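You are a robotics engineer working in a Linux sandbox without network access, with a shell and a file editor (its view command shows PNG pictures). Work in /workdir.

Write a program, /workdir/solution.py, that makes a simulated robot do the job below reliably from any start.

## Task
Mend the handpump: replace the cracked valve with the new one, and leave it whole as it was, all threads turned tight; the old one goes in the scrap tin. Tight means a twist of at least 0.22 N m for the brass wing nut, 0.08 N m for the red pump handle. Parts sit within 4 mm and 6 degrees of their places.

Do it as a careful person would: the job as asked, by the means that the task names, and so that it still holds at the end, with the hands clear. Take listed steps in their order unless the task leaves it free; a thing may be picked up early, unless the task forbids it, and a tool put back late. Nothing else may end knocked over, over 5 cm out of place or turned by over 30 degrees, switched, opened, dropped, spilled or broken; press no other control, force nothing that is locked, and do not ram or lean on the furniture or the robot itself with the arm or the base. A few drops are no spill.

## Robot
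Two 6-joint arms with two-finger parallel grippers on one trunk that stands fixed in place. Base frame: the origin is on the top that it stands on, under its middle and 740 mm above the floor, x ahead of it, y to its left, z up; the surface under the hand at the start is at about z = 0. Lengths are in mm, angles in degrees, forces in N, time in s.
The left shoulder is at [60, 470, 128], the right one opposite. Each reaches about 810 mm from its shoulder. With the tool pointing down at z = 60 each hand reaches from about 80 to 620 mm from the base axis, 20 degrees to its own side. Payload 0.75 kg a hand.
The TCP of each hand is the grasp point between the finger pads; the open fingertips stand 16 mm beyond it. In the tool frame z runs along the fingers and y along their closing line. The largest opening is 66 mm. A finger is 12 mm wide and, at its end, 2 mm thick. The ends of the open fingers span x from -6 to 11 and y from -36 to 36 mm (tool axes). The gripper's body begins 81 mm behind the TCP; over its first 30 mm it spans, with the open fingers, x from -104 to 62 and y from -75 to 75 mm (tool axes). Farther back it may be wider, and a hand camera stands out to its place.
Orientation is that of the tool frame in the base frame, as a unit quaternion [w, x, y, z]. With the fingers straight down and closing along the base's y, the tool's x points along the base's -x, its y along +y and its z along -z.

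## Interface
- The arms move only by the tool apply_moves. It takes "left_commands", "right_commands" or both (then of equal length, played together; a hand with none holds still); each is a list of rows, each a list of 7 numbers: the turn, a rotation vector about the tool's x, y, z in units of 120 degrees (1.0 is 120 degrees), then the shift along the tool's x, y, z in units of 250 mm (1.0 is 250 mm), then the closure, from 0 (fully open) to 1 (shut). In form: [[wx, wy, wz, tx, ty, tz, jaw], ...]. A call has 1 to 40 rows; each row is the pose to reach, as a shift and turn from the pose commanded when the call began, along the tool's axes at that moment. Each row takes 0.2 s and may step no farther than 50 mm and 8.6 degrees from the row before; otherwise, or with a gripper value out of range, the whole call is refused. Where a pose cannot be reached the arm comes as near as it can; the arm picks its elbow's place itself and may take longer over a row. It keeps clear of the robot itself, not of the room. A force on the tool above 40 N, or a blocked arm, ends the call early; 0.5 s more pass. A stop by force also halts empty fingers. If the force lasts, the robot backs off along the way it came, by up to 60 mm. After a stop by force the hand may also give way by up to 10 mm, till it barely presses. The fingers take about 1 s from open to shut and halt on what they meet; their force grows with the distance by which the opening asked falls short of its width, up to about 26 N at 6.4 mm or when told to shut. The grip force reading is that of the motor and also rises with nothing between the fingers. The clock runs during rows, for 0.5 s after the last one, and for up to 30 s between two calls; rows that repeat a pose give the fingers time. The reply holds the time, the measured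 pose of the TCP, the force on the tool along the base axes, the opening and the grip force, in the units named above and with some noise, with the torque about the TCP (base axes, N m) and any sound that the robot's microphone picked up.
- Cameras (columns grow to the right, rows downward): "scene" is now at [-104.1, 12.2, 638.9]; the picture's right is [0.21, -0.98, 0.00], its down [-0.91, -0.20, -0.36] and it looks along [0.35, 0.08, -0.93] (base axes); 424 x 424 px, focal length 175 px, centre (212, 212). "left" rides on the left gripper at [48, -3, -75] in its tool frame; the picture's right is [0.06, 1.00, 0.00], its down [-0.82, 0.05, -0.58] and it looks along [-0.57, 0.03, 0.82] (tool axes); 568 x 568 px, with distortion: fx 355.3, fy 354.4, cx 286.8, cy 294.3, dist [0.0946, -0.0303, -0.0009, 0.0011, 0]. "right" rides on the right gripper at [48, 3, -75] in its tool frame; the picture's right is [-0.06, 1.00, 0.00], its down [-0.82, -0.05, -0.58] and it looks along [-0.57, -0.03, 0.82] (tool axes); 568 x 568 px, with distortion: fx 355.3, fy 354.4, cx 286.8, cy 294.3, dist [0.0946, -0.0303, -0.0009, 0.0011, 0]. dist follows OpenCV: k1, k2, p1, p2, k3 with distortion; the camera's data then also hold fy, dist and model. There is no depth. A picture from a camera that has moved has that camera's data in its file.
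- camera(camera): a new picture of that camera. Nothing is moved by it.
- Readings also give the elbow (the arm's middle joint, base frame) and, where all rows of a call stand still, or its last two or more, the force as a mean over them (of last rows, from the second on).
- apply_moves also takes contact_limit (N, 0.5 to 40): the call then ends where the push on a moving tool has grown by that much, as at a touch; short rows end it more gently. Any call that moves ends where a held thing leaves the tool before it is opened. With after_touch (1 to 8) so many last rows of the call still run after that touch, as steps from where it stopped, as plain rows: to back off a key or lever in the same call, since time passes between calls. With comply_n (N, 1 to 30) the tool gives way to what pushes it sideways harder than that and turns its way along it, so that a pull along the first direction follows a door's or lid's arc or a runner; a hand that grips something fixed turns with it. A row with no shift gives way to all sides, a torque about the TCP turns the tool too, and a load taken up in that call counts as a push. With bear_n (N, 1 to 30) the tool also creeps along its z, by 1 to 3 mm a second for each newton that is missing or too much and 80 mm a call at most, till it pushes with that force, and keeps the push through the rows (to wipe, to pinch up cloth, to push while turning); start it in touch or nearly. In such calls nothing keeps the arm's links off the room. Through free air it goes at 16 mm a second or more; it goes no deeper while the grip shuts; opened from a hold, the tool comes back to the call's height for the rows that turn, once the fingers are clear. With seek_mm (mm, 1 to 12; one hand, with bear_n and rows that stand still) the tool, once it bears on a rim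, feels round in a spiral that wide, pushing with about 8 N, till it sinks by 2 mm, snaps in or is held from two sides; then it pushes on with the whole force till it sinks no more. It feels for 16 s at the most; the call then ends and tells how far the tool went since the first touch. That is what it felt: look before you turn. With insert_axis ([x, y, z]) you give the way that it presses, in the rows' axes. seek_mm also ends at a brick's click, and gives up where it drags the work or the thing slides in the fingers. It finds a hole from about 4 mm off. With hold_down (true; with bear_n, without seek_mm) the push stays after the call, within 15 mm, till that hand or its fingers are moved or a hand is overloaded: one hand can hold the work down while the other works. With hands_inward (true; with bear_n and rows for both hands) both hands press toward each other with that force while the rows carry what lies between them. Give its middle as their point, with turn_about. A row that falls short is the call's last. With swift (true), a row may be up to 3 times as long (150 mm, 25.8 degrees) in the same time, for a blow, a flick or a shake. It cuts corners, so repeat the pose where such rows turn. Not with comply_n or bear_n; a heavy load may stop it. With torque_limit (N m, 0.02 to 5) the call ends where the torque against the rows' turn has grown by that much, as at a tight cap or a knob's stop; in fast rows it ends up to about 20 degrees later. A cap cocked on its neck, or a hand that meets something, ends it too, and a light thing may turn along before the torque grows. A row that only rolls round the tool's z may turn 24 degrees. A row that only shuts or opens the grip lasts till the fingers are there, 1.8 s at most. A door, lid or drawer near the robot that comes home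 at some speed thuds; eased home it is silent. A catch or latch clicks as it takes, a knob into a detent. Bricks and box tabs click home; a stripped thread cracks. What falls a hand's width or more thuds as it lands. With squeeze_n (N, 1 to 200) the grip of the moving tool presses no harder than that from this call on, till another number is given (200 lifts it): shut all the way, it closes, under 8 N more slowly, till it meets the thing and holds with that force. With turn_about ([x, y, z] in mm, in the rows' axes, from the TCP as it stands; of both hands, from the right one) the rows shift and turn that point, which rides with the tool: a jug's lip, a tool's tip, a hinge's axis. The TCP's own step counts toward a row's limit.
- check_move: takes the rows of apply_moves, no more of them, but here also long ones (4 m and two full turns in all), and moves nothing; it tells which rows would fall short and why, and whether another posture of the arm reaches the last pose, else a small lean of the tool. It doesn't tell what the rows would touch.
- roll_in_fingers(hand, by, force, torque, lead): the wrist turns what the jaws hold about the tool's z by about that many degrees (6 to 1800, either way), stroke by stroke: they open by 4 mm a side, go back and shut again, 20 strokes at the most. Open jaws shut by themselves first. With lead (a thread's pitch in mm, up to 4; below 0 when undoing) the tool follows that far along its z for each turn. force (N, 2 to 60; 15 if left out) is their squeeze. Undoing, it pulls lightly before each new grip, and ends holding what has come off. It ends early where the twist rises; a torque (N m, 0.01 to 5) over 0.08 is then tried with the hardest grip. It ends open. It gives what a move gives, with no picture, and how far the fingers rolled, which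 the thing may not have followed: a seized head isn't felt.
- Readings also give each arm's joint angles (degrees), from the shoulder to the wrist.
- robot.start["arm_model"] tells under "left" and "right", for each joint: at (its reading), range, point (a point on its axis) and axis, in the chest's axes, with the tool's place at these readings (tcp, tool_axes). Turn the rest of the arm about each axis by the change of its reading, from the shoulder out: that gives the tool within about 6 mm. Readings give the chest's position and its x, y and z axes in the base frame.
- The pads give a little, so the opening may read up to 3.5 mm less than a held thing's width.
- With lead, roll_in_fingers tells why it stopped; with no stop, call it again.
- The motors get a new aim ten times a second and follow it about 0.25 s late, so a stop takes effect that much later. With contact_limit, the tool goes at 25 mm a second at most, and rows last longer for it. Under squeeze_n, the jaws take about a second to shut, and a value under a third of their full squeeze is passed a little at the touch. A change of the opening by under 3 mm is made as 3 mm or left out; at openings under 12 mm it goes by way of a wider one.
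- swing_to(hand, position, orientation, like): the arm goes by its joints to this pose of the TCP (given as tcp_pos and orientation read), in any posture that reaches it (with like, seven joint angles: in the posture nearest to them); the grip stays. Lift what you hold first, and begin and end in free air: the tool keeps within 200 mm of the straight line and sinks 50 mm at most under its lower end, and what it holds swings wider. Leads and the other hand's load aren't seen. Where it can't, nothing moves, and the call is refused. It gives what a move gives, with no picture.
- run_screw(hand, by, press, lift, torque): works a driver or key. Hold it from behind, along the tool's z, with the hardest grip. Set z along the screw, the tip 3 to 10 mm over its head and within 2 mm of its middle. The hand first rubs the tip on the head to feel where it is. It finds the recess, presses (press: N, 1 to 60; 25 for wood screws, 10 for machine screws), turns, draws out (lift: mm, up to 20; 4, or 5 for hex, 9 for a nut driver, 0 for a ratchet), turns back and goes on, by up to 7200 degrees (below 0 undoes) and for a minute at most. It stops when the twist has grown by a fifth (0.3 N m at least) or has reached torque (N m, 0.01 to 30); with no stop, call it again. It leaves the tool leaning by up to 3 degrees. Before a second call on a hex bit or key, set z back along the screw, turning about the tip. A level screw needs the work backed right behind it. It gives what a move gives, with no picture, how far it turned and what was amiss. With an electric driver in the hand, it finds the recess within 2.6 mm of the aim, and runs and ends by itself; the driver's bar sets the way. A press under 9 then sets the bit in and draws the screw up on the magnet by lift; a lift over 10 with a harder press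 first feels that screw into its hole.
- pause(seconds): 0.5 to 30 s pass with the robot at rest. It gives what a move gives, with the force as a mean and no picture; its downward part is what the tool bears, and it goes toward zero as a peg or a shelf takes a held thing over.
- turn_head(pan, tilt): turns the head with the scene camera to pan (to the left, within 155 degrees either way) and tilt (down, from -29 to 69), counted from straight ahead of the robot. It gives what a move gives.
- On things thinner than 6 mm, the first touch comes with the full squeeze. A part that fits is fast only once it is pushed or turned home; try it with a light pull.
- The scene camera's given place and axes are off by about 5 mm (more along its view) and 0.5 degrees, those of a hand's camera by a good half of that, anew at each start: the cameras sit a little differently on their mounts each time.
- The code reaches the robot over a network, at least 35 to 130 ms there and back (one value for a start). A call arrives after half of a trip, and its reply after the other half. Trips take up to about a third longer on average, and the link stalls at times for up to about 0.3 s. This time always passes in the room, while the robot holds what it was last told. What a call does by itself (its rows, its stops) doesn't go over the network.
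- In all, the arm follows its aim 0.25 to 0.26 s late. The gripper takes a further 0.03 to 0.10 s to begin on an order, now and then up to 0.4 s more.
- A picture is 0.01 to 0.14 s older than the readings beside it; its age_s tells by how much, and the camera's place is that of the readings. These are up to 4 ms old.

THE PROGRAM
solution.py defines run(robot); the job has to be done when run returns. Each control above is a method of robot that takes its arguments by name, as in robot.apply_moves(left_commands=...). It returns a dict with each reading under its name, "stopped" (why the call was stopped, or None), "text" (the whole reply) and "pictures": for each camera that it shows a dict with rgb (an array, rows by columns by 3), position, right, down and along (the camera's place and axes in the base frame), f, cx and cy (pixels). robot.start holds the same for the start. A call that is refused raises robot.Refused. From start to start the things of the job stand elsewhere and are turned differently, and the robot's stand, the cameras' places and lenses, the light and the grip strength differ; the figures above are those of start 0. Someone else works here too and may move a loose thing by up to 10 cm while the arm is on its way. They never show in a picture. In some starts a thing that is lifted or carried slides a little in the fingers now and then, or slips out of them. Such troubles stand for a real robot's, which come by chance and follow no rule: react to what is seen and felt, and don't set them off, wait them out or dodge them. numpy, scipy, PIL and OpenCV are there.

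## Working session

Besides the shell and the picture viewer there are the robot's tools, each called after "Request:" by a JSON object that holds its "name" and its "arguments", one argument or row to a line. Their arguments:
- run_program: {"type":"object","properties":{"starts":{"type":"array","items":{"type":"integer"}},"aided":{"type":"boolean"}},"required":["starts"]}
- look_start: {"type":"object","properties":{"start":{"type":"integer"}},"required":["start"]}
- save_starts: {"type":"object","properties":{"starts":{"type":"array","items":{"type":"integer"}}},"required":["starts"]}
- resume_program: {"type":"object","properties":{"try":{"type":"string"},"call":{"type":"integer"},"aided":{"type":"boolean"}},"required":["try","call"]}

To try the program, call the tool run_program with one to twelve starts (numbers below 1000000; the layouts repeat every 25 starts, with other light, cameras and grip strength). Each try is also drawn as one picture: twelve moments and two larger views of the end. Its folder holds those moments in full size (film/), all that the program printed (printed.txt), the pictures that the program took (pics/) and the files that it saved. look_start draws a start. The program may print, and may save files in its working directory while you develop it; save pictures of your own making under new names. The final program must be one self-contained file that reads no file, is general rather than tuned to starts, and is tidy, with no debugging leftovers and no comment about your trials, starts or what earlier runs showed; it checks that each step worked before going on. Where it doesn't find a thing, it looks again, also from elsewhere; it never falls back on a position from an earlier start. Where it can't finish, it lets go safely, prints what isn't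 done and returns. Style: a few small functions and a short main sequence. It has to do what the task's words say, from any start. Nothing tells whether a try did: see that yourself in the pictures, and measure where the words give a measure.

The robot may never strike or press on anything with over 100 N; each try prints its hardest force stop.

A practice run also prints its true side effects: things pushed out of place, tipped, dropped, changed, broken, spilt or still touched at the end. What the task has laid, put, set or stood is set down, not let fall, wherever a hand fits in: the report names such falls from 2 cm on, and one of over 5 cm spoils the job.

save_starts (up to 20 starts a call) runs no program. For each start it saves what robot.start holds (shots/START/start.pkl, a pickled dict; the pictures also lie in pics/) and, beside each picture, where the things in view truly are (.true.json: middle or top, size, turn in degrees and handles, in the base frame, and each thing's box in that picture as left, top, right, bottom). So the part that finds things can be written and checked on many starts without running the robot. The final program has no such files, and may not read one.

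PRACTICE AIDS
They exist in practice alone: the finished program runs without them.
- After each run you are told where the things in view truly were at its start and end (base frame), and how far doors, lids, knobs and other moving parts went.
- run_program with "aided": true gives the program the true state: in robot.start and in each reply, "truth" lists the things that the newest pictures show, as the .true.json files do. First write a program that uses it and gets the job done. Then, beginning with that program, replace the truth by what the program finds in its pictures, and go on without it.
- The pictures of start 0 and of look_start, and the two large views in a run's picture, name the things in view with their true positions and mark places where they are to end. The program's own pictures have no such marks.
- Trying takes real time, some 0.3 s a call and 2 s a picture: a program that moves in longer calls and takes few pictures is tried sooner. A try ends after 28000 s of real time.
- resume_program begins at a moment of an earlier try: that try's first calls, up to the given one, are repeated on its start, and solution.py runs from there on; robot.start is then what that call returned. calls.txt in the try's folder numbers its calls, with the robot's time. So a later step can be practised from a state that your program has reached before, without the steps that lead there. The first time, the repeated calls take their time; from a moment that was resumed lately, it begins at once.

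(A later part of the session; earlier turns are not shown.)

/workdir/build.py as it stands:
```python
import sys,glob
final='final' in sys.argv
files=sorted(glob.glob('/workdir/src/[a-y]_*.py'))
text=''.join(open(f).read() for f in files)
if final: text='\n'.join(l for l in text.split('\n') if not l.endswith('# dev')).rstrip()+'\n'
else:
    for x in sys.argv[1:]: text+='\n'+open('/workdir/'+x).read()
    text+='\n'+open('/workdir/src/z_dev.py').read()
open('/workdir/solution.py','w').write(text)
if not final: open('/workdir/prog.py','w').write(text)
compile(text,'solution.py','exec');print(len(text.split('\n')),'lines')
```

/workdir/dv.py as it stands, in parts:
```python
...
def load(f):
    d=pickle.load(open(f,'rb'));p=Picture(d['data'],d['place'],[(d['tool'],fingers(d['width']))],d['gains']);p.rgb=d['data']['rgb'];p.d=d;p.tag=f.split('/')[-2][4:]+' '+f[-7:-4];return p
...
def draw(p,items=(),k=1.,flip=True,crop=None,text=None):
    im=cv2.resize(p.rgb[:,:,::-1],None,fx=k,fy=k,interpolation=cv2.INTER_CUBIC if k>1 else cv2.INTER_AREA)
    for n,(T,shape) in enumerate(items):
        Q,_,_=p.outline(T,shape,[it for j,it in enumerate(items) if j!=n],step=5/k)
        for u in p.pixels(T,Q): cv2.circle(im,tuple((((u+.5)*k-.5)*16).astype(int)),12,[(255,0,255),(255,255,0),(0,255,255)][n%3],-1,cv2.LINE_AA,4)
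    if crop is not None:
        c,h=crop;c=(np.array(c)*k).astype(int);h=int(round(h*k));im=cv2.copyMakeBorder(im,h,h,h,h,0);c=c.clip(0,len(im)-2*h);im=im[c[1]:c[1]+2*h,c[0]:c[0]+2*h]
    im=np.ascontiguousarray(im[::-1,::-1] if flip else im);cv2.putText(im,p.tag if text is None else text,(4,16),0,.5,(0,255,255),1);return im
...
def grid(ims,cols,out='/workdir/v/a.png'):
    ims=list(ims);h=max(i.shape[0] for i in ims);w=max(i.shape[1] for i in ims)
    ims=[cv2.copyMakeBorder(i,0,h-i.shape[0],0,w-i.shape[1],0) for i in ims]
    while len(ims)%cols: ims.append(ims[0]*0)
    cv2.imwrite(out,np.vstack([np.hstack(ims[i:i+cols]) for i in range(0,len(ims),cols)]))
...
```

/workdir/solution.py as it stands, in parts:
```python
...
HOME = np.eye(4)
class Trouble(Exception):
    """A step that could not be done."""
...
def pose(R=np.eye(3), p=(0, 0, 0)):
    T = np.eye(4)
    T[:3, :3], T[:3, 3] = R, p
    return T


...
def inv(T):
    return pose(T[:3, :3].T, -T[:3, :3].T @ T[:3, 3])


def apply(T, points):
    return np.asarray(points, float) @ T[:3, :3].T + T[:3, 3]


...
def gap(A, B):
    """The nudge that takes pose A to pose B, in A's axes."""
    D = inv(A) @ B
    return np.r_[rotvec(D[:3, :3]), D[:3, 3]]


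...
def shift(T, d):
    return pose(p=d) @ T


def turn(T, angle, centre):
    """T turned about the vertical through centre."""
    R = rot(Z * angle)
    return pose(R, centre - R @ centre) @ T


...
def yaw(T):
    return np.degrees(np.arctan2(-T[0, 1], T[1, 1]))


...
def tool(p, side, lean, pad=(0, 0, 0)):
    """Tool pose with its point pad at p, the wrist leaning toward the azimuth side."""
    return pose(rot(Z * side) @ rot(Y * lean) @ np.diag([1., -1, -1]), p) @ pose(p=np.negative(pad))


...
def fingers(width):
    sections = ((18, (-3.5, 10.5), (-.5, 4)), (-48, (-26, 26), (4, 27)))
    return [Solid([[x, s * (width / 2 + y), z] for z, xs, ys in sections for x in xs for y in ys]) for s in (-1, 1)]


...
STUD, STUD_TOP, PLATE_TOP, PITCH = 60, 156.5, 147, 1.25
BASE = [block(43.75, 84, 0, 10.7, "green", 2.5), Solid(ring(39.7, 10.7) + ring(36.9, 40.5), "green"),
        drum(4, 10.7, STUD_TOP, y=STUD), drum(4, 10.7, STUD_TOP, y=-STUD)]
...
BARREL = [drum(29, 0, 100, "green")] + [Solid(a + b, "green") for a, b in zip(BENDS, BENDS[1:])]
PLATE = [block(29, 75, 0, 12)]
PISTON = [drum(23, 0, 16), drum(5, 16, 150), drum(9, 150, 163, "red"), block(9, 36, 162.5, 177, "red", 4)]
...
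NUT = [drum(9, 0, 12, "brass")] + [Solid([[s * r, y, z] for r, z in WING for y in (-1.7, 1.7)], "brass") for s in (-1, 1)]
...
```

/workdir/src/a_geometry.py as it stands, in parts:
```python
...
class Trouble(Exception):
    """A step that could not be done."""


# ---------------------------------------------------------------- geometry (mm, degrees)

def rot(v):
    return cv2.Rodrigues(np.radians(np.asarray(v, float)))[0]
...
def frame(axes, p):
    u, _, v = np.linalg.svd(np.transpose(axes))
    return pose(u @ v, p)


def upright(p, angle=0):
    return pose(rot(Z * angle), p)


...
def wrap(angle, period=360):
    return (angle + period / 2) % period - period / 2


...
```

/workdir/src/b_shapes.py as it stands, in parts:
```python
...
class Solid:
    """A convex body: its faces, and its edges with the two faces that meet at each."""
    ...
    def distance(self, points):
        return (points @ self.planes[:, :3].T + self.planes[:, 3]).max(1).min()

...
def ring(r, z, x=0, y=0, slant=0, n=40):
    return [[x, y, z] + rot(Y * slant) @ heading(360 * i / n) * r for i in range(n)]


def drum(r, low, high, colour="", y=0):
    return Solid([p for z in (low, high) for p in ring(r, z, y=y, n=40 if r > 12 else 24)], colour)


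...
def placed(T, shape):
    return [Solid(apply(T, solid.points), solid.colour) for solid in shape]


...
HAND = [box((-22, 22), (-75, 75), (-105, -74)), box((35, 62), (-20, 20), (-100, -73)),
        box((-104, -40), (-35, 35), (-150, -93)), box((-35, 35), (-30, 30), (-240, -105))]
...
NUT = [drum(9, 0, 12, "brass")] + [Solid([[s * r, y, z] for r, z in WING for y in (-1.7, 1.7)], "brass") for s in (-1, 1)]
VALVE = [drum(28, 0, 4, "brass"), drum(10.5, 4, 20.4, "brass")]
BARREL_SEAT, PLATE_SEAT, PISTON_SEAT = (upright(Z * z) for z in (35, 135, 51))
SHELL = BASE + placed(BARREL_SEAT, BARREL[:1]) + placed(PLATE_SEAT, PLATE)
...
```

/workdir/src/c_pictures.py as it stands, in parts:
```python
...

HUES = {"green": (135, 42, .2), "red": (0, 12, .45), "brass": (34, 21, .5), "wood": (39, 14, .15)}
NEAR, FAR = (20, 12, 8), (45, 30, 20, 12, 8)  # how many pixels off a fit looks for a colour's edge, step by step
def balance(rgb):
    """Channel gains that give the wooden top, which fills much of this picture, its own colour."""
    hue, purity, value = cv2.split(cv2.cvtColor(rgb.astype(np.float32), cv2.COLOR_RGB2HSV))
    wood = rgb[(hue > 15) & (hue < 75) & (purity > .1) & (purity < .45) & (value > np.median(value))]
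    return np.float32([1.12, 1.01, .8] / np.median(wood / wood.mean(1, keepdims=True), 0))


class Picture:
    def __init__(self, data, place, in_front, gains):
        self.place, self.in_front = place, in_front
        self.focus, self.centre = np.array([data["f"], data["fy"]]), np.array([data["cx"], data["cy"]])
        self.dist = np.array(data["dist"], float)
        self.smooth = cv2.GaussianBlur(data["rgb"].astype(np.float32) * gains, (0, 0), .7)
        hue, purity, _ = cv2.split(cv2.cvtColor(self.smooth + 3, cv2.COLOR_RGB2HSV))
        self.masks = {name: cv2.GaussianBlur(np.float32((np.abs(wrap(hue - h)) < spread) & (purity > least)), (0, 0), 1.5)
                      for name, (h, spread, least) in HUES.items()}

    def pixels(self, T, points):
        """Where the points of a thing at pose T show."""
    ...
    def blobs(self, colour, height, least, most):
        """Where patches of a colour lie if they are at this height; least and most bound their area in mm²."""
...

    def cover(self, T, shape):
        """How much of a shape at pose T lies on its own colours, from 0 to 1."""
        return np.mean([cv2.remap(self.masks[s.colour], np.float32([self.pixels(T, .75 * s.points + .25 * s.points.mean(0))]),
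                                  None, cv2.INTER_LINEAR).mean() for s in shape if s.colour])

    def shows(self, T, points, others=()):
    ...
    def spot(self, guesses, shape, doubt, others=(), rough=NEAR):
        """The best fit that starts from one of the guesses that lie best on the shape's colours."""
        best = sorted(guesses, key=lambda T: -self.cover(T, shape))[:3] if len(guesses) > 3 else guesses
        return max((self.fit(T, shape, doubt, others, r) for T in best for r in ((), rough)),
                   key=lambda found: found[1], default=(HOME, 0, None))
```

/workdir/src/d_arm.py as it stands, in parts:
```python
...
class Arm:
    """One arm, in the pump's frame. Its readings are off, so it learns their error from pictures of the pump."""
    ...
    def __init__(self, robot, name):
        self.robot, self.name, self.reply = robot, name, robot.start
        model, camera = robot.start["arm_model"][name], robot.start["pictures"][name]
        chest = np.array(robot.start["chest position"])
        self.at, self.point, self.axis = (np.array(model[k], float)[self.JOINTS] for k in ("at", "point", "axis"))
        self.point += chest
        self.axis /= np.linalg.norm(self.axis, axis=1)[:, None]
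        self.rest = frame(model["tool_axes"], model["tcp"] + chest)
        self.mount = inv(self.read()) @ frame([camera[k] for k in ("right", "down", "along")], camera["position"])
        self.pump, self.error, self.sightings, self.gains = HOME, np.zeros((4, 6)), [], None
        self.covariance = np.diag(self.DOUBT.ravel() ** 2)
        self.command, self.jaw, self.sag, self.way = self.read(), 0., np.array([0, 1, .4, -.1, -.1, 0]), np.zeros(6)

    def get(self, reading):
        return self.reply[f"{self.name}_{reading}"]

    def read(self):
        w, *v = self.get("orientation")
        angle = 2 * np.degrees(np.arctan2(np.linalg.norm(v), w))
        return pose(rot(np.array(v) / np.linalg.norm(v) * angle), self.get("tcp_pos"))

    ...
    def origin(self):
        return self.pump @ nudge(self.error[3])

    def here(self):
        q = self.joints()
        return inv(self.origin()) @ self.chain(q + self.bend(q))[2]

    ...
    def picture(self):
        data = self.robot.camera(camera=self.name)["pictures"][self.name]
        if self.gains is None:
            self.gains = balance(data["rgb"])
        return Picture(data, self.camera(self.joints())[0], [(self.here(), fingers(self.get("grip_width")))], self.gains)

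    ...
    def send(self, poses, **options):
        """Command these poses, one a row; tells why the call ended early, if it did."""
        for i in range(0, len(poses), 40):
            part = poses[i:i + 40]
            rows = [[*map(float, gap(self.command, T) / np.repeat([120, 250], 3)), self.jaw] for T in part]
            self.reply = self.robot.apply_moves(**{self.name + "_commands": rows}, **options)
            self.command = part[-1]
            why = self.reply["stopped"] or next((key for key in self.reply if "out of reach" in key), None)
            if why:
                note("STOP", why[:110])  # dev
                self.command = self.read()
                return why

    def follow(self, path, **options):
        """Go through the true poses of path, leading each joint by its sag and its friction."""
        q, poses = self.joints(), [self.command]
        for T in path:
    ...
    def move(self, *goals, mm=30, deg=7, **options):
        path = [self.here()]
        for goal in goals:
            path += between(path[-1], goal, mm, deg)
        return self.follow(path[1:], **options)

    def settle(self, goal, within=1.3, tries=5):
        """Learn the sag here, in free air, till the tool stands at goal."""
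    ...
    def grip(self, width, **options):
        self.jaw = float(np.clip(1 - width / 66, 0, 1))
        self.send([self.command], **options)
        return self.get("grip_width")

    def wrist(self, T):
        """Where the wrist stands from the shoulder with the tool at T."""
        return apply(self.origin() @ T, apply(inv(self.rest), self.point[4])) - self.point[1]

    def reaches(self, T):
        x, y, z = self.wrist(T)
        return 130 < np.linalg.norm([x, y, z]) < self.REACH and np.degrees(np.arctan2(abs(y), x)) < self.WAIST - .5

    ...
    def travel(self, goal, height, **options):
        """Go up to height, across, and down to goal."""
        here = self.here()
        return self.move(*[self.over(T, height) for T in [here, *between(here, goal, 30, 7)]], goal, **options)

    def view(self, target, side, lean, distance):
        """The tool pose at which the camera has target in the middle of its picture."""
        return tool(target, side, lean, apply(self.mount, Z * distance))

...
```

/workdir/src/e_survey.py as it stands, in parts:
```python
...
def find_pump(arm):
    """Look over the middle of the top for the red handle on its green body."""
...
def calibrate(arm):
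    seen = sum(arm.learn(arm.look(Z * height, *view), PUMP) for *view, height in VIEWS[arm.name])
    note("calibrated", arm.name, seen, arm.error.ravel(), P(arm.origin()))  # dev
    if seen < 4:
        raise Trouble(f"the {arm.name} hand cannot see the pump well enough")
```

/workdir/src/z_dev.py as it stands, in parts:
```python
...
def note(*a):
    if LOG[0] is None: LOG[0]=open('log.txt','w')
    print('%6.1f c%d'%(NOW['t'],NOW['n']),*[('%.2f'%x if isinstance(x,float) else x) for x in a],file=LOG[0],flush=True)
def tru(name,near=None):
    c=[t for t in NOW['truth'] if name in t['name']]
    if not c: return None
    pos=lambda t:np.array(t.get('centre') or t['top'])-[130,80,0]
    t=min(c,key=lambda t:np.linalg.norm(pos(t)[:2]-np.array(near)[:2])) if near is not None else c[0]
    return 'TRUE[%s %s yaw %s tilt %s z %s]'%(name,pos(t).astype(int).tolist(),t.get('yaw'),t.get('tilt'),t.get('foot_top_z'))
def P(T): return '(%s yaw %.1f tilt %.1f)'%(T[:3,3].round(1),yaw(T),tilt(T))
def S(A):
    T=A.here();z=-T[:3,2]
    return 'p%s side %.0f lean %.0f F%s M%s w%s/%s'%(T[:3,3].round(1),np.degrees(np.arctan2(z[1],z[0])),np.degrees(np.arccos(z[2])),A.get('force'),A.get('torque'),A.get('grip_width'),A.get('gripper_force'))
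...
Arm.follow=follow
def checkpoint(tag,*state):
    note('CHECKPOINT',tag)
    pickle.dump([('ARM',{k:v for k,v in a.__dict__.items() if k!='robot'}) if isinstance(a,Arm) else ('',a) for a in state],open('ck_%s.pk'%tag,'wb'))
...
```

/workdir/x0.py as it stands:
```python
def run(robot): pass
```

View /workdir/v/a.png

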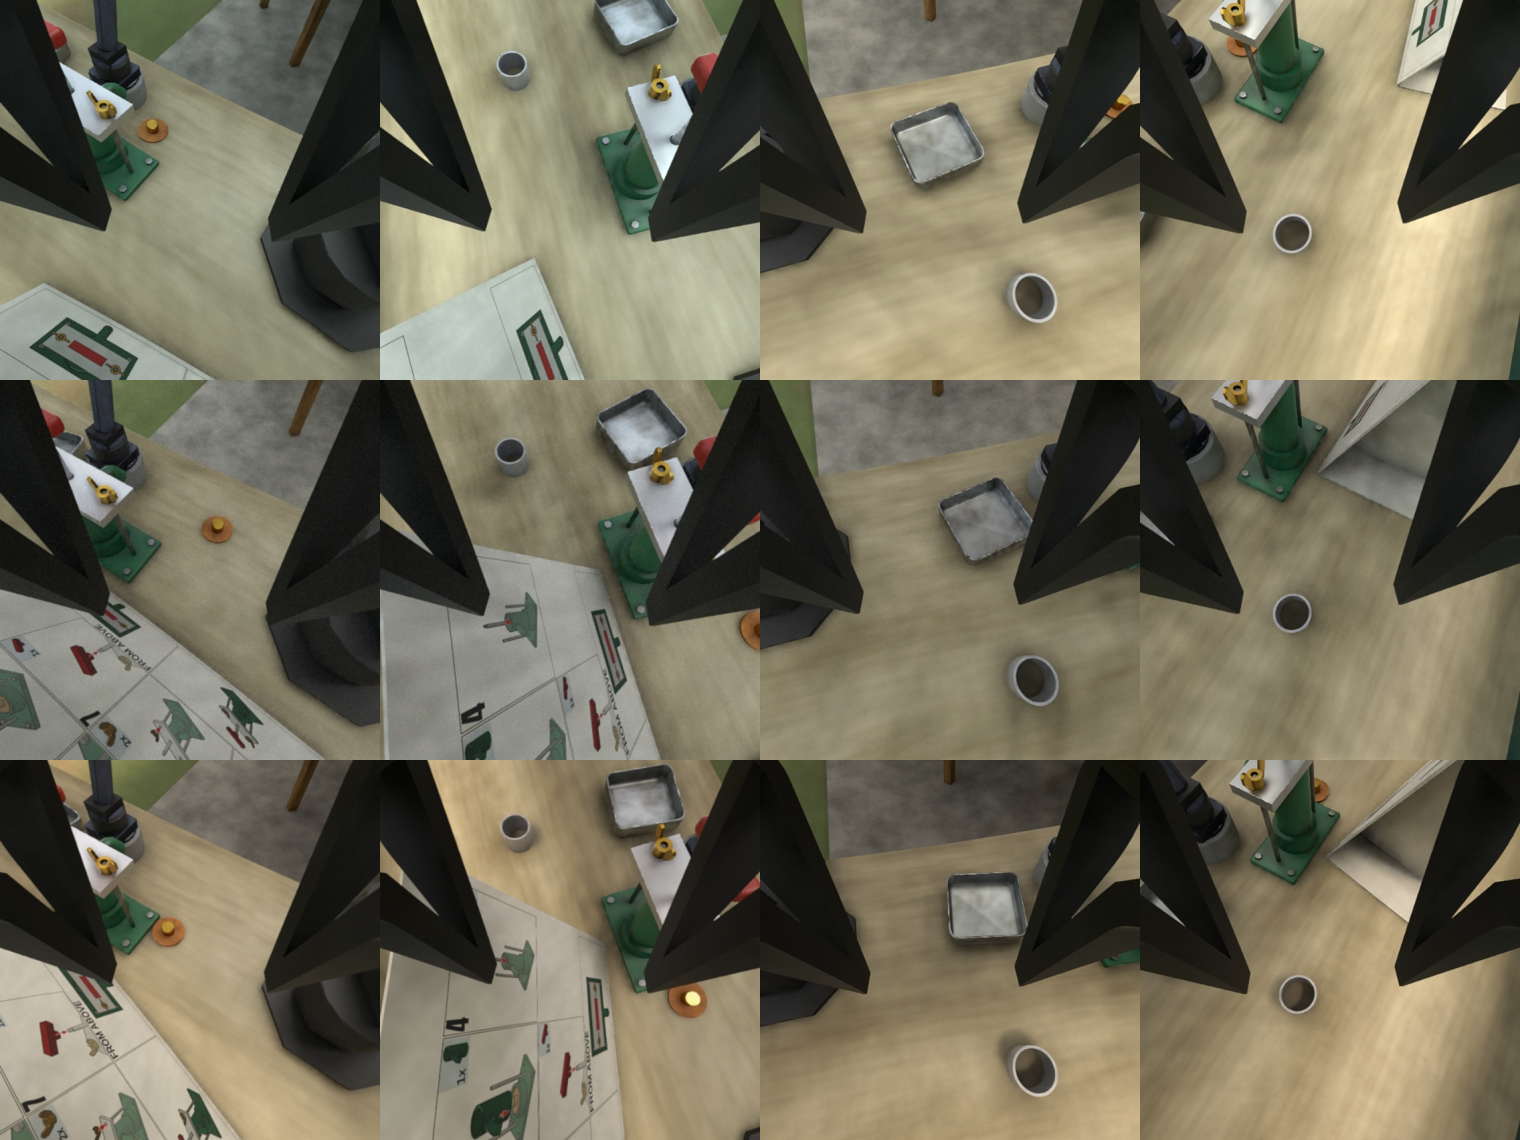

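```bash
cd /workdir; python3 - <<'E'
p='/workdir/src/a_geometry.py';s=open(p).read()
s=s.replace('''    """A step that could not be done."""
''','''    """A step that could not be done."""


class Slipped(Trouble):
    """What a hand held has left it."""
''');open(p,'w').write(s)
p='/workdir/src/b_shapes.py';s=open(p).read()
s=s.replace('''VALVE = [drum(28, 0, 4, "brass"), drum(10.5, 4, 20.4, "brass")]
BARREL_SEAT, PLATE_SEAT, PISTON_SEAT = (upright(Z * z) for z in (35, 135, 51))''','''VALVE = [drum(28, 0, 4, "orange"), drum(10.5, 4, 20.4, "brass")]
TIN = [Solid([p for x in (-48, 48) for y in (-48, 48) for z in (0, 30) for p in ring(12, z, x, y, n=16)], "steel")]
VALVE_SEAT, BARREL_SEAT, PLATE_SEAT, PISTON_SEAT = (upright(Z * z) for z in (31, 35, 135, 51))''')
s+='''ROBOT = [drum(52, 0, 45), drum(32, 45, 400), *placed(upright([60, 0, 0]), [drum(95, 0, 90, y=y) for y in (470, -470)])]

'''
s=s.replace('\n\nROBOT','\nROBOT')
open(p,'w').write(s)
p='/workdir/src/c_pictures.py';s=open(p).read()
s=s.replace('''HUES = {"green": (135, 42, .2), "red": (0, 12, .45), "brass": (34, 21, .5), "wood": (39, 14, .15)}''',
'''# Hue, its spread, and the least and most saturation.
HUES = {"green": (135, 42, .2, 1), "red": (0, 12, .45, 1), "brass": (34, 21, .5, 1), "orange": (24, 13, .5, 1),
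        "wood": (40, 18, .15, .5), "steel": (0, 181, 0, .15)}''')
s=s.replace('''        hue, purity, _ = cv2.split(cv2.cvtColor(self.smooth + 3, cv2.COLOR_RGB2HSV))
        self.masks = {name: cv2.GaussianBlur(np.float32((np.abs(wrap(hue - h)) < spread) & (purity > least)), (0, 0), 1.5)
                      for name, (h, spread, least) in HUES.items()}
''','''        hue, purity, _ = cv2.split(cv2.cvtColor(self.smooth + 3, cv2.COLOR_RGB2HSV))
        masks = {name: (np.abs(wrap(hue - h)) < spread) & (least <= purity) & (purity <= most)
                 for name, (h, spread, least, most) in HUES.items()}
        self.masks = {name: cv2.GaussianBlur(np.float32(mask), (0, 0), 1.5) for name, mask in masks.items()}
''')
s=s.replace('''    def cover(self, T, shape):
        """How much of a shape at pose T lies on its own colours, from 0 to 1."""
        return np.mean([cv2.remap(self.masks[s.colour], np.float32([self.pixels(T, .75 * s.points + .25 * s.points.mean(0))]),
                                  None, cv2.INTER_LINEAR).mean() for s in shape if s.colour])
''','''    def has(self, colour, T, points):
        return cv2.remap(self.masks[colour], np.float32([self.pixels(T, points)]), None, cv2.INTER_LINEAR)[0]

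    def cover(self, T, shape):
        """How much of a shape at pose T lies on its own colours, from 0 to 1."""
        return np.mean([self.has(s.colour, T, .75 * s.points + .25 * s.points.mean(0)).mean() for s in shape if s.colour])
''')
open(p,'w').write(s)
E
python3 build.py x0.py; cat > s6.py <<'E'
from dv import *
import sys
ims=[]
for s in (1,2,3,4,5,9,10,12,13,17,21,23):
    out=[]
    for n,first,name,shape,col,h,lo,hi,per in (('008l_t','000l_v','new valve',VALVE,'orange',3,900,4500,1),('009l_t','000l_v','new valve',VALVE,'orange',3,900,4500,1),('017r_t','010r_v','cis scrap',TIN,'steel',15,7000,40000,90)):
        d=pickle.load(open(f'runs/017_start{s}/{n}.pkl','rb'));g=balance(pickle.load(open(f'runs/017_start{s}/{first}.pkl','rb'))['pic']['rgb'])
        c=d['pic'];place=frame([c[k] for k in('right','down','along')],c['position']);p=Picture(c,place,[],g);p.rgb=c['rgb'];p.tag='%d %s'%(s,n)
        B=p.blobs(col,h,lo,hi)
        T,share,_=p.spot([upright(b*[1,1,0],a) for b in B for a in range(0,per,15)],shape,[4,4,15,20,20,15],rough=FAR if per>1 else NEAR)
        t=[t for t in d['truth'] if t['name']==name];t=t and (t[0].get('centre') or t[0]['top'])
        out.append('%d %.2f %s %s'%(len(B),share,T[:3,3].astype(int),t and t[:2]))
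        if per>1:
            p.rgb=(p.rgb*(1-.4*p.masks['steel'][...,None])+.4*p.masks['steel'][...,None]*[0,0,255]).astype(np.uint8);ims.append(draw(p,[(T,shape)],k=.6))
    print(s,' | '.join(out))
grid(ims,4)
E
python3 s6.py
```

```text
663 lines
1 2 0.54 [214 152   3] [237.0, 150.0] | 1 0.87 [216 156   5] [237.0, 150.0] | 3 0.80 [  70 -193   -7] [93.0, -214.0]
2 2 0.92 [-10 235   5] [0.0, 225.0] | 0 0.00 [0 0 0] [0.0, 225.0] | 2 0.87 [  74 -253  -10] [96.0, -277.0]
3 2 0.96 [  6 292  14] [39.0, 303.0] | 0 0.00 [0 0 0] [39.0, 303.0] | 3 0.94 [ 116 -210  -16] [113.0, -212.0]
4 1 0.22 [-369  221   -1] [234.0, 86.0] | 1 0.96 [241  92   2] [234.0, 86.0] | 1 0.88 [  11 -231   -6] [32.0, -209.0]
5 2 0.95 [ 11 237   0] [7.0, 229.0] | 1 1.00 [  9 236   3] [7.0, 229.0] | 3 0.75 [  22 -140    0] [49.0, -147.0]
9 2 0.95 [ 20 300   0] [16.0, 310.0] | 0 0.00 [0 0 0] [16.0, 310.0] | 2 0.79 [  39 -147  -26] [29.0, -156.0]
10 2 0.83 [ 99 192  -1] [102.0, 193.0] | 1 0.77 [100 189  -1] [102.0, 193.0] | 3 0.85 [  29 -139   -8] [45.0, -156.0]
12 2 0.98 [213 246   4] [217.0, 246.0] | 1 0.89 [217 247   5] [217.0, 246.0] | 4 0.92 [  99 -169   -4] [110.0, -185.0]
13 2 0.93 [ 41 112  -3] [35.0, 109.0] | 0 0.00 [0 0 0] [35.0, 109.0] | 3 0.77 [   0 -217  -12] [35.0, -218.0]
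17 1 0.90 [109 276  -6] [85.0, 270.0] | 1 0.93 [104 268 -10] [85.0, 270.0] | 3 0.73 [   9 -163   -6] [9.0, -186.0]
21 2 0.94 [118 258  -1] [105.0, 259.0] | 1 0.91 [116 256  -4] [105.0, 259.0] | 3 0.95 [ 131 -242  -11] [139.0, -256.0]
23 2 0.85 [-17 158  11] [7.0, 181.0] | 0 0.00 [0 0 0] [] | 2 0.92 [ 151 -252  -21] [141.0, -258.0]
```

View /workdir/v/a.png

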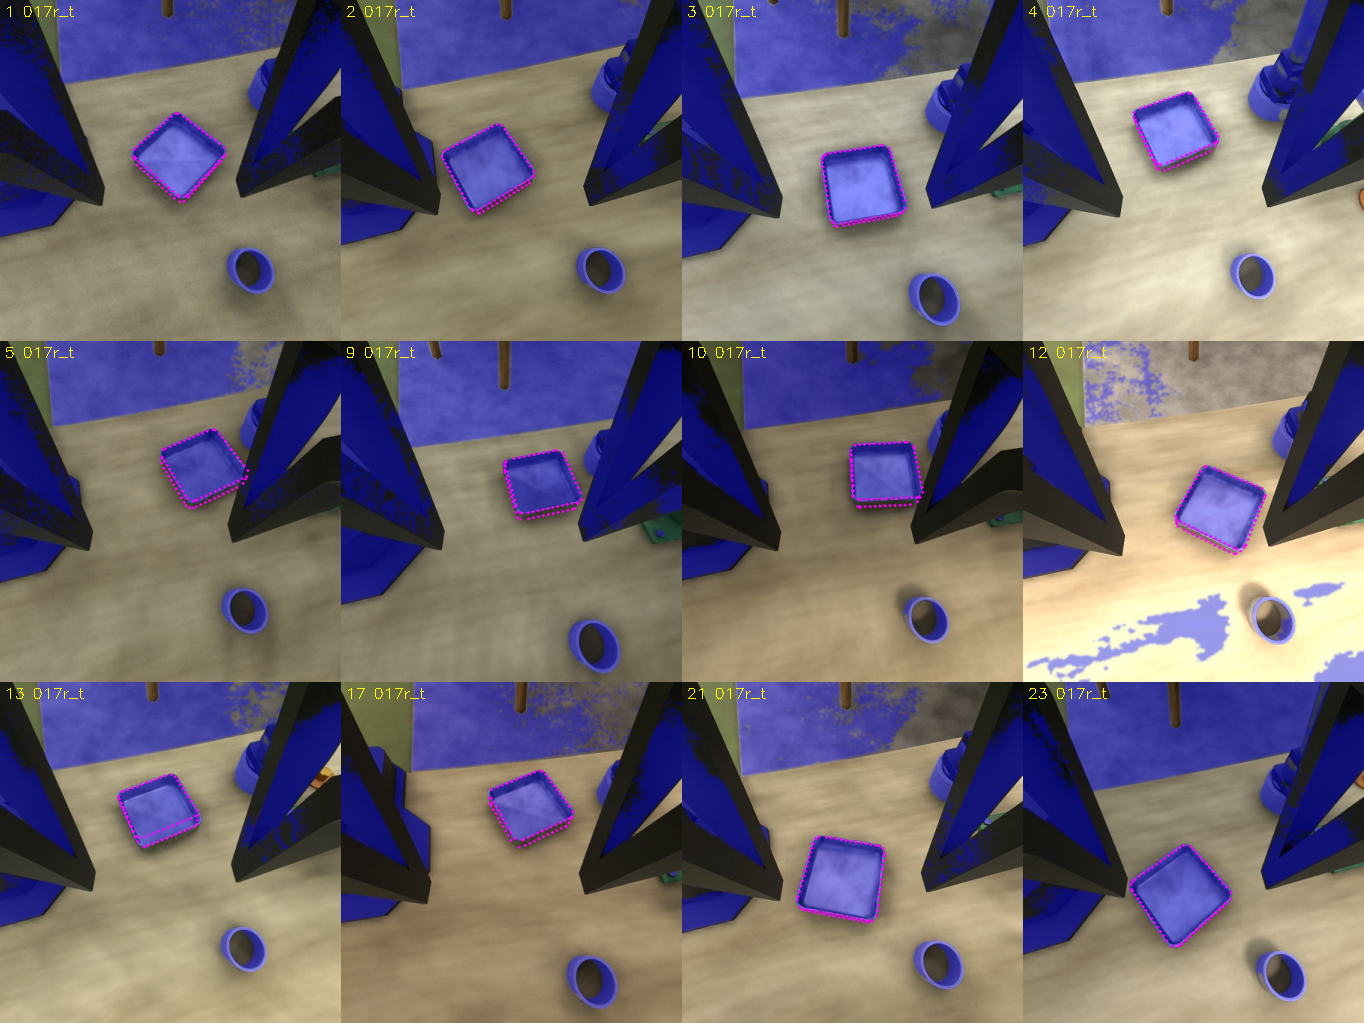

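```bash
cd /workdir; python3 - <<'E'
p='/workdir/src/c_pictures.py';s=open(p).read()
s=s.replace("hue, purity, _ = cv2.split(cv2.cvtColor(self.smooth + 3","hue, purity, value = cv2.split(cv2.cvtColor(self.smooth + 3")
s=s.replace('''        self.masks = {name: cv2.Gauss''','''        masks["steel"] &= value > .35 * np.median(value)
        masks["wood"] |= data["rgb"].max(2) > 250
        self.masks = {name: cv2.Gauss''')
open(p,'w').write(s)
p='/workdir/src/d_arm.py';s=open(p).read()
s=s.replace('''            if why:
                note("STOP", why[:110])  # dev
                self.command = self.read()
                return why
''','''            if why:
                note("STOP", why[:110])  # dev
                self.command = self.read()
                if "left the tool" in why:
                    raise Slipped(f"the {self.name} hand lost what it held")
                return why
''')
s=s.replace('''        self.pump, self.error,''','''        self.load, self.held = None, None
        self.pump, self.error,''')
open(p,'w').write(s)
E
git mv 2>/dev/null; mv src/f_nuts.py old/f_nuts_022.py
cat > src/f_handling.py <<'E'
# ---------------------------------------------------------------- finding, taking and setting down

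HIGH = 262  # the height at which a hand clears the whole pump

# High views of the top for each hand: the point looked at, side and lean.
LOOKOUTS = {"left": [((-40, 160, 0), 30, -10), ((130, -20, 0), 70, -18), ((-70, 40, 0), 60, -5), ((60, 200, 0), 70, -15),
                     ((-110, 220, 0), 0, -5), ((130, -150, 0), 110, 0)],
            "right": [((-40, -290, 0), -25, -10), ((140, -160, 0), -60, -15), ((260, -330, 0), -110, -15),
                      ((-70, -260, 0), -50, 0), ((0, -380, 0), -10, -15)]}


class Part:
    """A loose thing: its shape, its last known pose, its seat in the pump and the turn after which it looks the same."""

    def __init__(self, name, shape, period, seat=None, pose=None):
        self.name, self.shape, self.period, self.seat = name, shape, period, seat
        self.pose = seat if pose is None else pose
        self.dots = np.vstack([solid.dots for solid in shape])


class Bench:
    """What is known to stand on the top, and pictures that show where it is bare."""

    def __init__(self, fixed, parts):
        self.fixed, self.parts, self.pictures = np.vstack([solid.dots for solid in fixed]), parts, []

    def dots(self, but):
        return np.vstack([self.fixed] + [apply(p.pose, p.dots) for p in self.parts if p is not but and p.pose is not None])

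    def bare(self, T, part):
        points = apply(T, part.dots[::7] * [1.2, 1.2, 0])
        return np.max([picture.has("wood", HOME, points) for picture in self.pictures], 0).mean()


def room(arm, T, width, dots):
    """How far the hand at T stays from the dots. A wrist near the robot counts a little in its favour."""
    if not arm.reaches(T):
        return -99
    near = apply(inv(T), dots)
    return min(22, *(solid.distance(near) for solid in HAND + fingers(width))) - arm.wrist(T)[0] / 50


def turns(part, T, step=15):
    return [T @ upright([0, 0, 0], a) for a in range(0, part.period, step)]


def see(arm, part, others=(), doubt=(1, 1, 15, 4, 4, 3)):
    """Measure a part that should be about where it was; tells whether it is there."""
    guesses = [shift(T, Z * up) for T in turns(part, part.pose, 10) for up in (0, -2, 2)]
    T, share, _ = arm.picture().spot(guesses, part.shape, doubt, others)
    note("see", part.name, share, P(T), tru(part.name, T[:3, 3]))  # dev
    if share > .5:
        part.pose = upright(T[:3, 3], yaw(part.pose) + wrap(yaw(T) - yaw(part.pose), part.period))
    return share > .5


def spot_on_top(picture, part):
    """Where a picture shows the part standing on the top, if it does."""
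    solid = max((solid for solid in part.shape if solid.colour), key=lambda solid: np.ptp(solid.points, axis=0)[:2].prod())
    size = np.sort(np.ptp(solid.points, axis=0))
    blobs = picture.blobs(solid.colour, solid.points[:, 2].mean(), .25 * size[1] * size[2], 6 * size[1] * size[2])
    guesses = [T for p in blobs for T in turns(part, upright(p * [1, 1, 0]))]
    T, share, _ = picture.spot(guesses, part.shape, [1, 1, 15, 15, 15, 3], rough=FAR)
    note("spot", part.name, len(blobs), share, P(T), tru(part.name, T[:3, 3]))  # dev
    return upright(T[:3, 3] * [1, 1, 0], yaw(T)) if share > .65 else None


def look_out(arm, lookout):
    arm.travel(arm.view(*lookout, 390), HIGH)
    return arm.picture()


def find(arm, part):
    """Look for a part all over this hand's side of the top, first near where it was."""
    for lookout in sorted(LOOKOUTS[arm.name], key=lambda L: np.linalg.norm(L[0] - part.pose[:3, 3])):
        T = spot_on_top(look_out(arm, lookout), part)
        if T is not None:
            part.pose = T
            return
    raise Trouble(f"the {part.name} was not found")


def close_on(arm, part, hold, width, hover):
    """From hover go to the pose hold and grip; tells whether the part, which is this wide, is in the fingers."""
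    arm.move(hover)
    arm.settle(hover, 2)
    arm.move(hold, mm=10)
    arm.settle(hold, 1.8, 3)
    before = gap(hold, arm.here())  # dev
    found = arm.grip(0)
    note("grip", part.name, width, before, S(arm))  # dev
    if abs(found - width) < 3:
        arm.load, arm.held = part, inv(arm.here()) @ part.pose
        arm.held[1, 3] = 0
    return abs(found - width) < 3


def let_go(arm, opening):
    if arm.load:
        arm.load.pose, arm.load = arm.here() @ arm.held, None
    arm.grip(opening)


def take(arm, bench, part, holds):
    """Grip a part by the best of the holds (tool pose in its frame, width), wherever it has got to."""
    for _ in range(4):
        dots = bench.dots(part)
        hold, width = max(holds, key=lambda h: room(arm, part.pose @ h[0], opening(h[1]), dots))
        note("take", part.name, room(arm, part.pose @ hold, opening(width), dots), P(part.pose @ hold))  # dev
        if room(arm, part.pose @ hold, opening(width), dots) < -8:
            raise Trouble(f"the hand cannot get at the {part.name}")
        expected = part.pose
        arm.grip(opening(width))
        arm.travel(shift(expected @ hold, Z * 30), HIGH)
        if not see(arm, part):
            find(arm, part)
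        elif np.linalg.norm(gap(expected, part.pose)) < 15:
            hold = part.pose @ hold
            if close_on(arm, part, hold, width, shift(hold, Z * 15)):
                return
            let_go(arm, opening(width))
            arm.move(shift(hold, Z * 30))
    raise Trouble(f"the {part.name} could not be gripped")


def opening(width):
    return min(max(width + 20, 52) if width < 30 else width + 14, 66)


def feel_load(arm, doubt=(4, 4, 8, 2, 2, 3), others=()):
    """Measure how the held part lies in the fingers."""
    T, share, _ = arm.picture().spot([arm.here() @ arm.held], arm.load.shape, doubt, others)
    note("in hand", arm.load.name, share, gap(arm.here() @ arm.held, T), P(T), tru(arm.load.name, T[:3, 3]))  # dev
    if share > .5:
        arm.held = inv(arm.here()) @ T
    return share > .5


def bring(arm, T, height):
    """Carry the held part to pose T, its foot at this height on the way."""
    goal = T @ inv(arm.held)
    arm.travel(goal, max(HIGH, height + goal[2, 3] - T[2, 3]), mm=20)
    arm.settle(goal, 2)


def lower(arm, most):
    """Go straight down, by most at most, till the held part stands on something; gives the part's pose."""
    start = arm.here()
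    for down in np.arange(3, most + 6, 3):
        arm.move(shift(start, -Z * down))
        note("  down", down, start[2, 3] - arm.here()[2, 3], arm.get("force"))  # dev
        if down - (start[2, 3] - arm.here()[2, 3]) > 4:
            break
    return arm.here() @ arm.held


def set_down(arm, bench, places):
    """Stand the held part on the top, at the one of the places that leaves the most room."""
    part, dots = arm.load, bench.dots(arm.load)
    width = opening(arm.get("grip_width"))

    def merit(T):
        near = apply(inv(T), dots)
        return min(room(arm, T @ inv(arm.held), width, dots), *(solid.distance(near) for solid in part.shape)) + 40 * bench.bare(T, part)

    place = max(places, key=merit)
    note("set_down", part.name, P(place), merit(place), bench.bare(place, part))  # dev
    bring(arm, shift(place, Z * 20), 180)
    feel_load(arm)
    arm.move(shift(place, Z * 8) @ inv(arm.held), mm=8)
    stands = lower(arm, 20)
    let_go(arm, width)
    part.pose = upright(stands[:3, 3] * [1, 1, 0], yaw(stands))
    note("stands", part.name, P(stands), tru(part.name, stands[:3, 3]))  # dev
    arm.move(shift(arm.here(), Z * 30), mm=10)


def facing(arm, spots, sides):
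    """The poses of the held part, upright at these spots, at which the wrist leans toward these sides."""
    back = -inv(arm.held)[:3, 2]
    return [upright([x, y, 0], side - np.degrees(np.arctan2(back[1], back[0]))) for x, y in spots for side in sides]


E
cat > src/g_nuts.py <<'E'
# ---------------------------------------------------------------- the wing nuts

SIDES = {"left": (0, 95), "right": (-77, 9)}  # between which each hand can turn the nut on its side
NUT_OPENING = 52


def nut_hold(nut, side):
    """The hold from this side, a multiple of 90 degrees from the wings: by the hub or by the wing tips."""
    if round((yaw(nut) - side) / 90) % 2:
        return tool(nut[:3, 3] + Z * 15.5, side, 45, (3, 0, 8)), 38.8
    return tool(nut[:3, 3] + Z * 10.5, side, 45, (3.5, 0, 11)), 16.8


def back(T, by):
    return T @ pose(p=-Z * by)


def grip_nut(arm, nut, way):
    """Grip a nut on its stud so that it can be turned as far as may be (way 1 undoes it); gives that angle."""
    first, last = SIDES[arm.name][::way]
    for _ in range(6):
        expected = yaw(nut.pose)
        side = first + way * max((way * (expected - first) + 12) % 90 - 12, 0)
        arm.move(back(arm.here(), 10), back(nut_hold(nut.pose, side)[0], 10), deg=8)
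        if not see(arm, nut, [(PLATE_SEAT, PLATE)], (.5, .5, 15, 1, 1, 3)):
            continue
        nut.pose[:2, 3] = nut.seat[:2, 3]
        if abs(yaw(nut.pose) - expected) < 6:
            hold, width = nut_hold(nut.pose, side)
            if close_on(arm, nut, hold, width, back(hold, 10)):
                return last - side
            let_go(arm, NUT_OPENING)
    raise Trouble(f"the {arm.name} wing nut could not be gripped")


def turn_nut(arm, angle, step, press=0, **options):
    start, stud = arm.here(), arm.load.seat[:3, 3]
    angles = np.linspace(0, angle, int(abs(angle) / step) + 2)[1:]
    return arm.follow([shift(turn(start, a, stud), Z * (PITCH * a / 360 - press)) for a in angles], **options)


def comes_off(arm):
    """Pull lightly on the gripped nut."""
    start = arm.here()
    arm.move(shift(start, Z * 8), mm=4)
    rise = arm.here()[2, 3] - start[2, 3]
    note("pull", rise, S(arm), tru("nut", start[:3, 3]))  # dev
    if rise < 3:
        arm.move(start)
    return rise >= 3


def unscrew(arm, nut):
    """Undo a nut stroke by stroke; the hand ends holding it."""
    arm.travel(back(nut_hold(nut.pose, np.mean(SIDES[arm.name]))[0], 50), HIGH)
    arm.grip(NUT_OPENING)
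    for _ in range(60):
        turn_nut(arm, grip_nut(arm, nut, 1), 8)
        note("turned", S(arm))  # dev
        if nut.pose[2, 3] > STUD_TOP - 4 and comes_off(arm):
            return
        let_go(arm, NUT_OPENING)
    raise Trouble(f"the {arm.name} wing nut does not come off")


E
cat > x4.py <<'E'
import os
START=int(os.getcwd().split('start')[1].split('_')[0]) if 'start' in os.getcwd() else 0
REST={'left':tool((0,250,300),45,10),'right':tool((170,-480,300),-60,10)}
def rest(arm): arm.travel(REST[arm.name],HIGH)
def setup(robot):
    left,right=Arm(robot,'left'),Arm(robot,'right')
    find_pump(left);calibrate(left)
    nuts=[Part('nut',NUT,180,upright([0,y,PLATE_TOP],90)) for y in(STUD,-STUD)]
    unit=Part('piston',PISTON,180,PISTON_SEAT);barrel=Part('barrel',BARREL,360,BARREL_SEAT)
    old=Part('cracked valve',VALVE,1,VALVE_SEAT);new=Part('new valve',VALVE,1,VALVE_SEAT);tin=Part('scrap',TIN,90);new.pose=None
    bench=Bench(BASE+placed(inv(left.origin()),ROBOT),nuts+[unit,barrel,old,new,tin])
    for arm,part in((left,new),(right,tin)):
        if arm is right: right.pump=left.origin();calibrate(right)
        for i,L in enumerate(LOOKOUTS[arm.name]):
            bench.pictures.append(look_out(arm,L));T=spot_on_top(bench.pictures[-1],part)
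            if part.pose is None: part.pose=T
        rest(arm)
    return left,right,bench
def rethread(arm,nut):
    first,last=SIDES[arm.name]
    for attempt in range(4):
        goal=facing(arm,[nut.seat[:2,3]],[last-3])[0]
        arm.move(shift(goal,Z*(STUD_TOP+5))@inv(arm.held),mm=8)
        for i in range(2):
            feel_load(arm,others=[(PLATE_SEAT,PLATE)])
            arm.settle(shift(goal,Z*(STUD_TOP+3))@inv(arm.held),.7,8)
        note('hover',P(arm.here()@arm.held),tru('nut',nut.seat[:3,3]))
        feel_load(arm,others=[(PLATE_SEAT,PLATE)])
        T=lower(arm,8);note('down',P(T),S(arm),tru('nut',nut.seat[:3,3]));feel_load(arm,others=[(PLATE_SEAT,PLATE)])
        for k in range(3):
            turn_nut(arm,(first-last+3)/3,4,press=4);note('on',P(arm.here()@arm.held),S(arm),tru('nut',nut.seat[:3,3]))
        feel_load(arm,others=[(PLATE_SEAT,PLATE)])
        if not comes_off(arm): note('ENGAGED');break
        note('NOT ON')
        if attempt==3:
            lower(arm,10);break
        arm.move(shift(arm.here(),Z*3))
    let_go(arm,NUT_OPENING)
    for i in range(45):
        angle=grip_nut(arm,nut,-1)
        if nut.pose[2,3]>147.9:
            turn_nut(arm,angle,8,torque_limit=.3);note('turned',S(arm));let_go(arm,NUT_OPENING);continue
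        start=arm.here();m0=None
        for a in np.arange(-4,angle,-4):
            arm.follow([turn(start,a+2,nut.seat[:3,3]),turn(start,a,nut.seat[:3,3])]);m=arm.get('torque')[2];m0=m if m0 is None else m0
            note('tighten',a,yaw(arm.here())-yaw(start),S(arm),tru('nut',nut.seat[:3,3]))
            if m-m0>.45:
                arm.move(arm.here());let_go(arm,NUT_OPENING);arm.move(back(arm.here(),10));see(arm,nut);arm.move(back(arm.here(),60));return
        let_go(arm,NUT_OPENING)
NUT_SPOTS={'left':([(-150,170),(-130,150),(-130,130),(-110,110),(-90,190),(-70,230),(-70,150)],range(-20,61,10)),'right':([(300,-250),(310,-150),(200,-470)],(-70,-90))}
def park_nut(arm,bench,nut):
    mid=np.mean(SIDES[arm.name]);up=shift(arm.here(),Z*8)
    arm.move(up,back(shift(facing(arm,[nut.seat[:2,3]],[mid])[0],Z*(STUD_TOP+15))@inv(arm.held),30),mm=10)
    feel_load(arm)
    set_down(arm,bench,facing(arm,*NUT_SPOTS[arm.name]))
def open_pump(left,right,bench):
    a,b,unit,barrel,old,new,tin=bench.parts
    left.travel(left.view(Z*165,70,15,250),HIGH);left.picture()
    unit.pose=PISTON_SEAT
    take(right,bench,unit,[(tool(Z*169,-65,55,(3.5,0,6)),17.5)])
    note('unit',tru('handle'),tru('plate'),tru('barrel'))
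    right.held=right.held@upright([0,0,0],25);feel_load(right)
    start=right.here()
    for up in(20,45,65,80,95,115):
        right.move(shift(start,Z*up),mm=5);note('lift',up,S(right),tru('piston'),tru('plate'),tru('barrel'));left.picture()
    right.settle(shift(start,Z*115));left.picture()
    rest(left)
    set_down(right,bench,facing(right,[(270,-380),(200,-400),(330,-320)],(-65,)));note('unit',tru('handle'),tru('plate'))
    rest(right);checkpoint('unit',left,right,bench)
    take(left,bench,barrel,[(tool(Z*91,55,21,(3.5,0,8)),57)])
    start=left.here();left.move(shift(start,Z*30),mm=5);feel_load(left)
    set_down(left,bench,facing(left,[(45,-150),(60,-170),(100,-160)],(0,10,20,40)))
    for v in((Z*35,50,0,260),(Z*35,70,20,200)):
        left.travel(left.view(*v),HIGH);left.picture()
    checkpoint('barrel',left,right,bench)
def run(robot):
    left,right,bench=setup(robot)
    a,b=bench.parts[:2]
    checkpoint('setup',left,right,bench)
    if START in(3,10):
        arm,nut=(left,a) if START==3 else (right,b)
        unscrew(arm,nut);checkpoint('off',left,right,bench)
        arm.move(shift(arm.here(),Z*6),mm=5);return rethread(arm,nut)
    for arm,nut in((left,a),(right,b)):
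        unscrew(arm,nut);checkpoint('off'+arm.name,left,right,bench);park_nut(arm,bench,nut);rest(arm)
    checkpoint('nuts',left,right,bench)
    open_pump(left,right,bench)
E
sed -i 's/^def checkpoint(tag,\*state):/def checkpoint(tag,*state):\n    pickle.dump(PATHS,open("paths.pk","wb"))/' src/z_dev.py
python3 build.py x4.py; python3 -m pyflakes solution.py 2>/dev/null | head; cat src/e_survey.py | tail -12 | head -3; grep -n "def look" -A3 src/d_arm.py
```

```text
933 lines
            arm.pump = upright(T[:3, 3] * [1, 1, 0], yaw(T))
            return arm.correct(picture, T, HOME, doubt)
    raise Trouble("the pump was not found")
187:    def look(self, *view):
188-        self.move(self.view(*view))
189-        return self.picture()
190-
```

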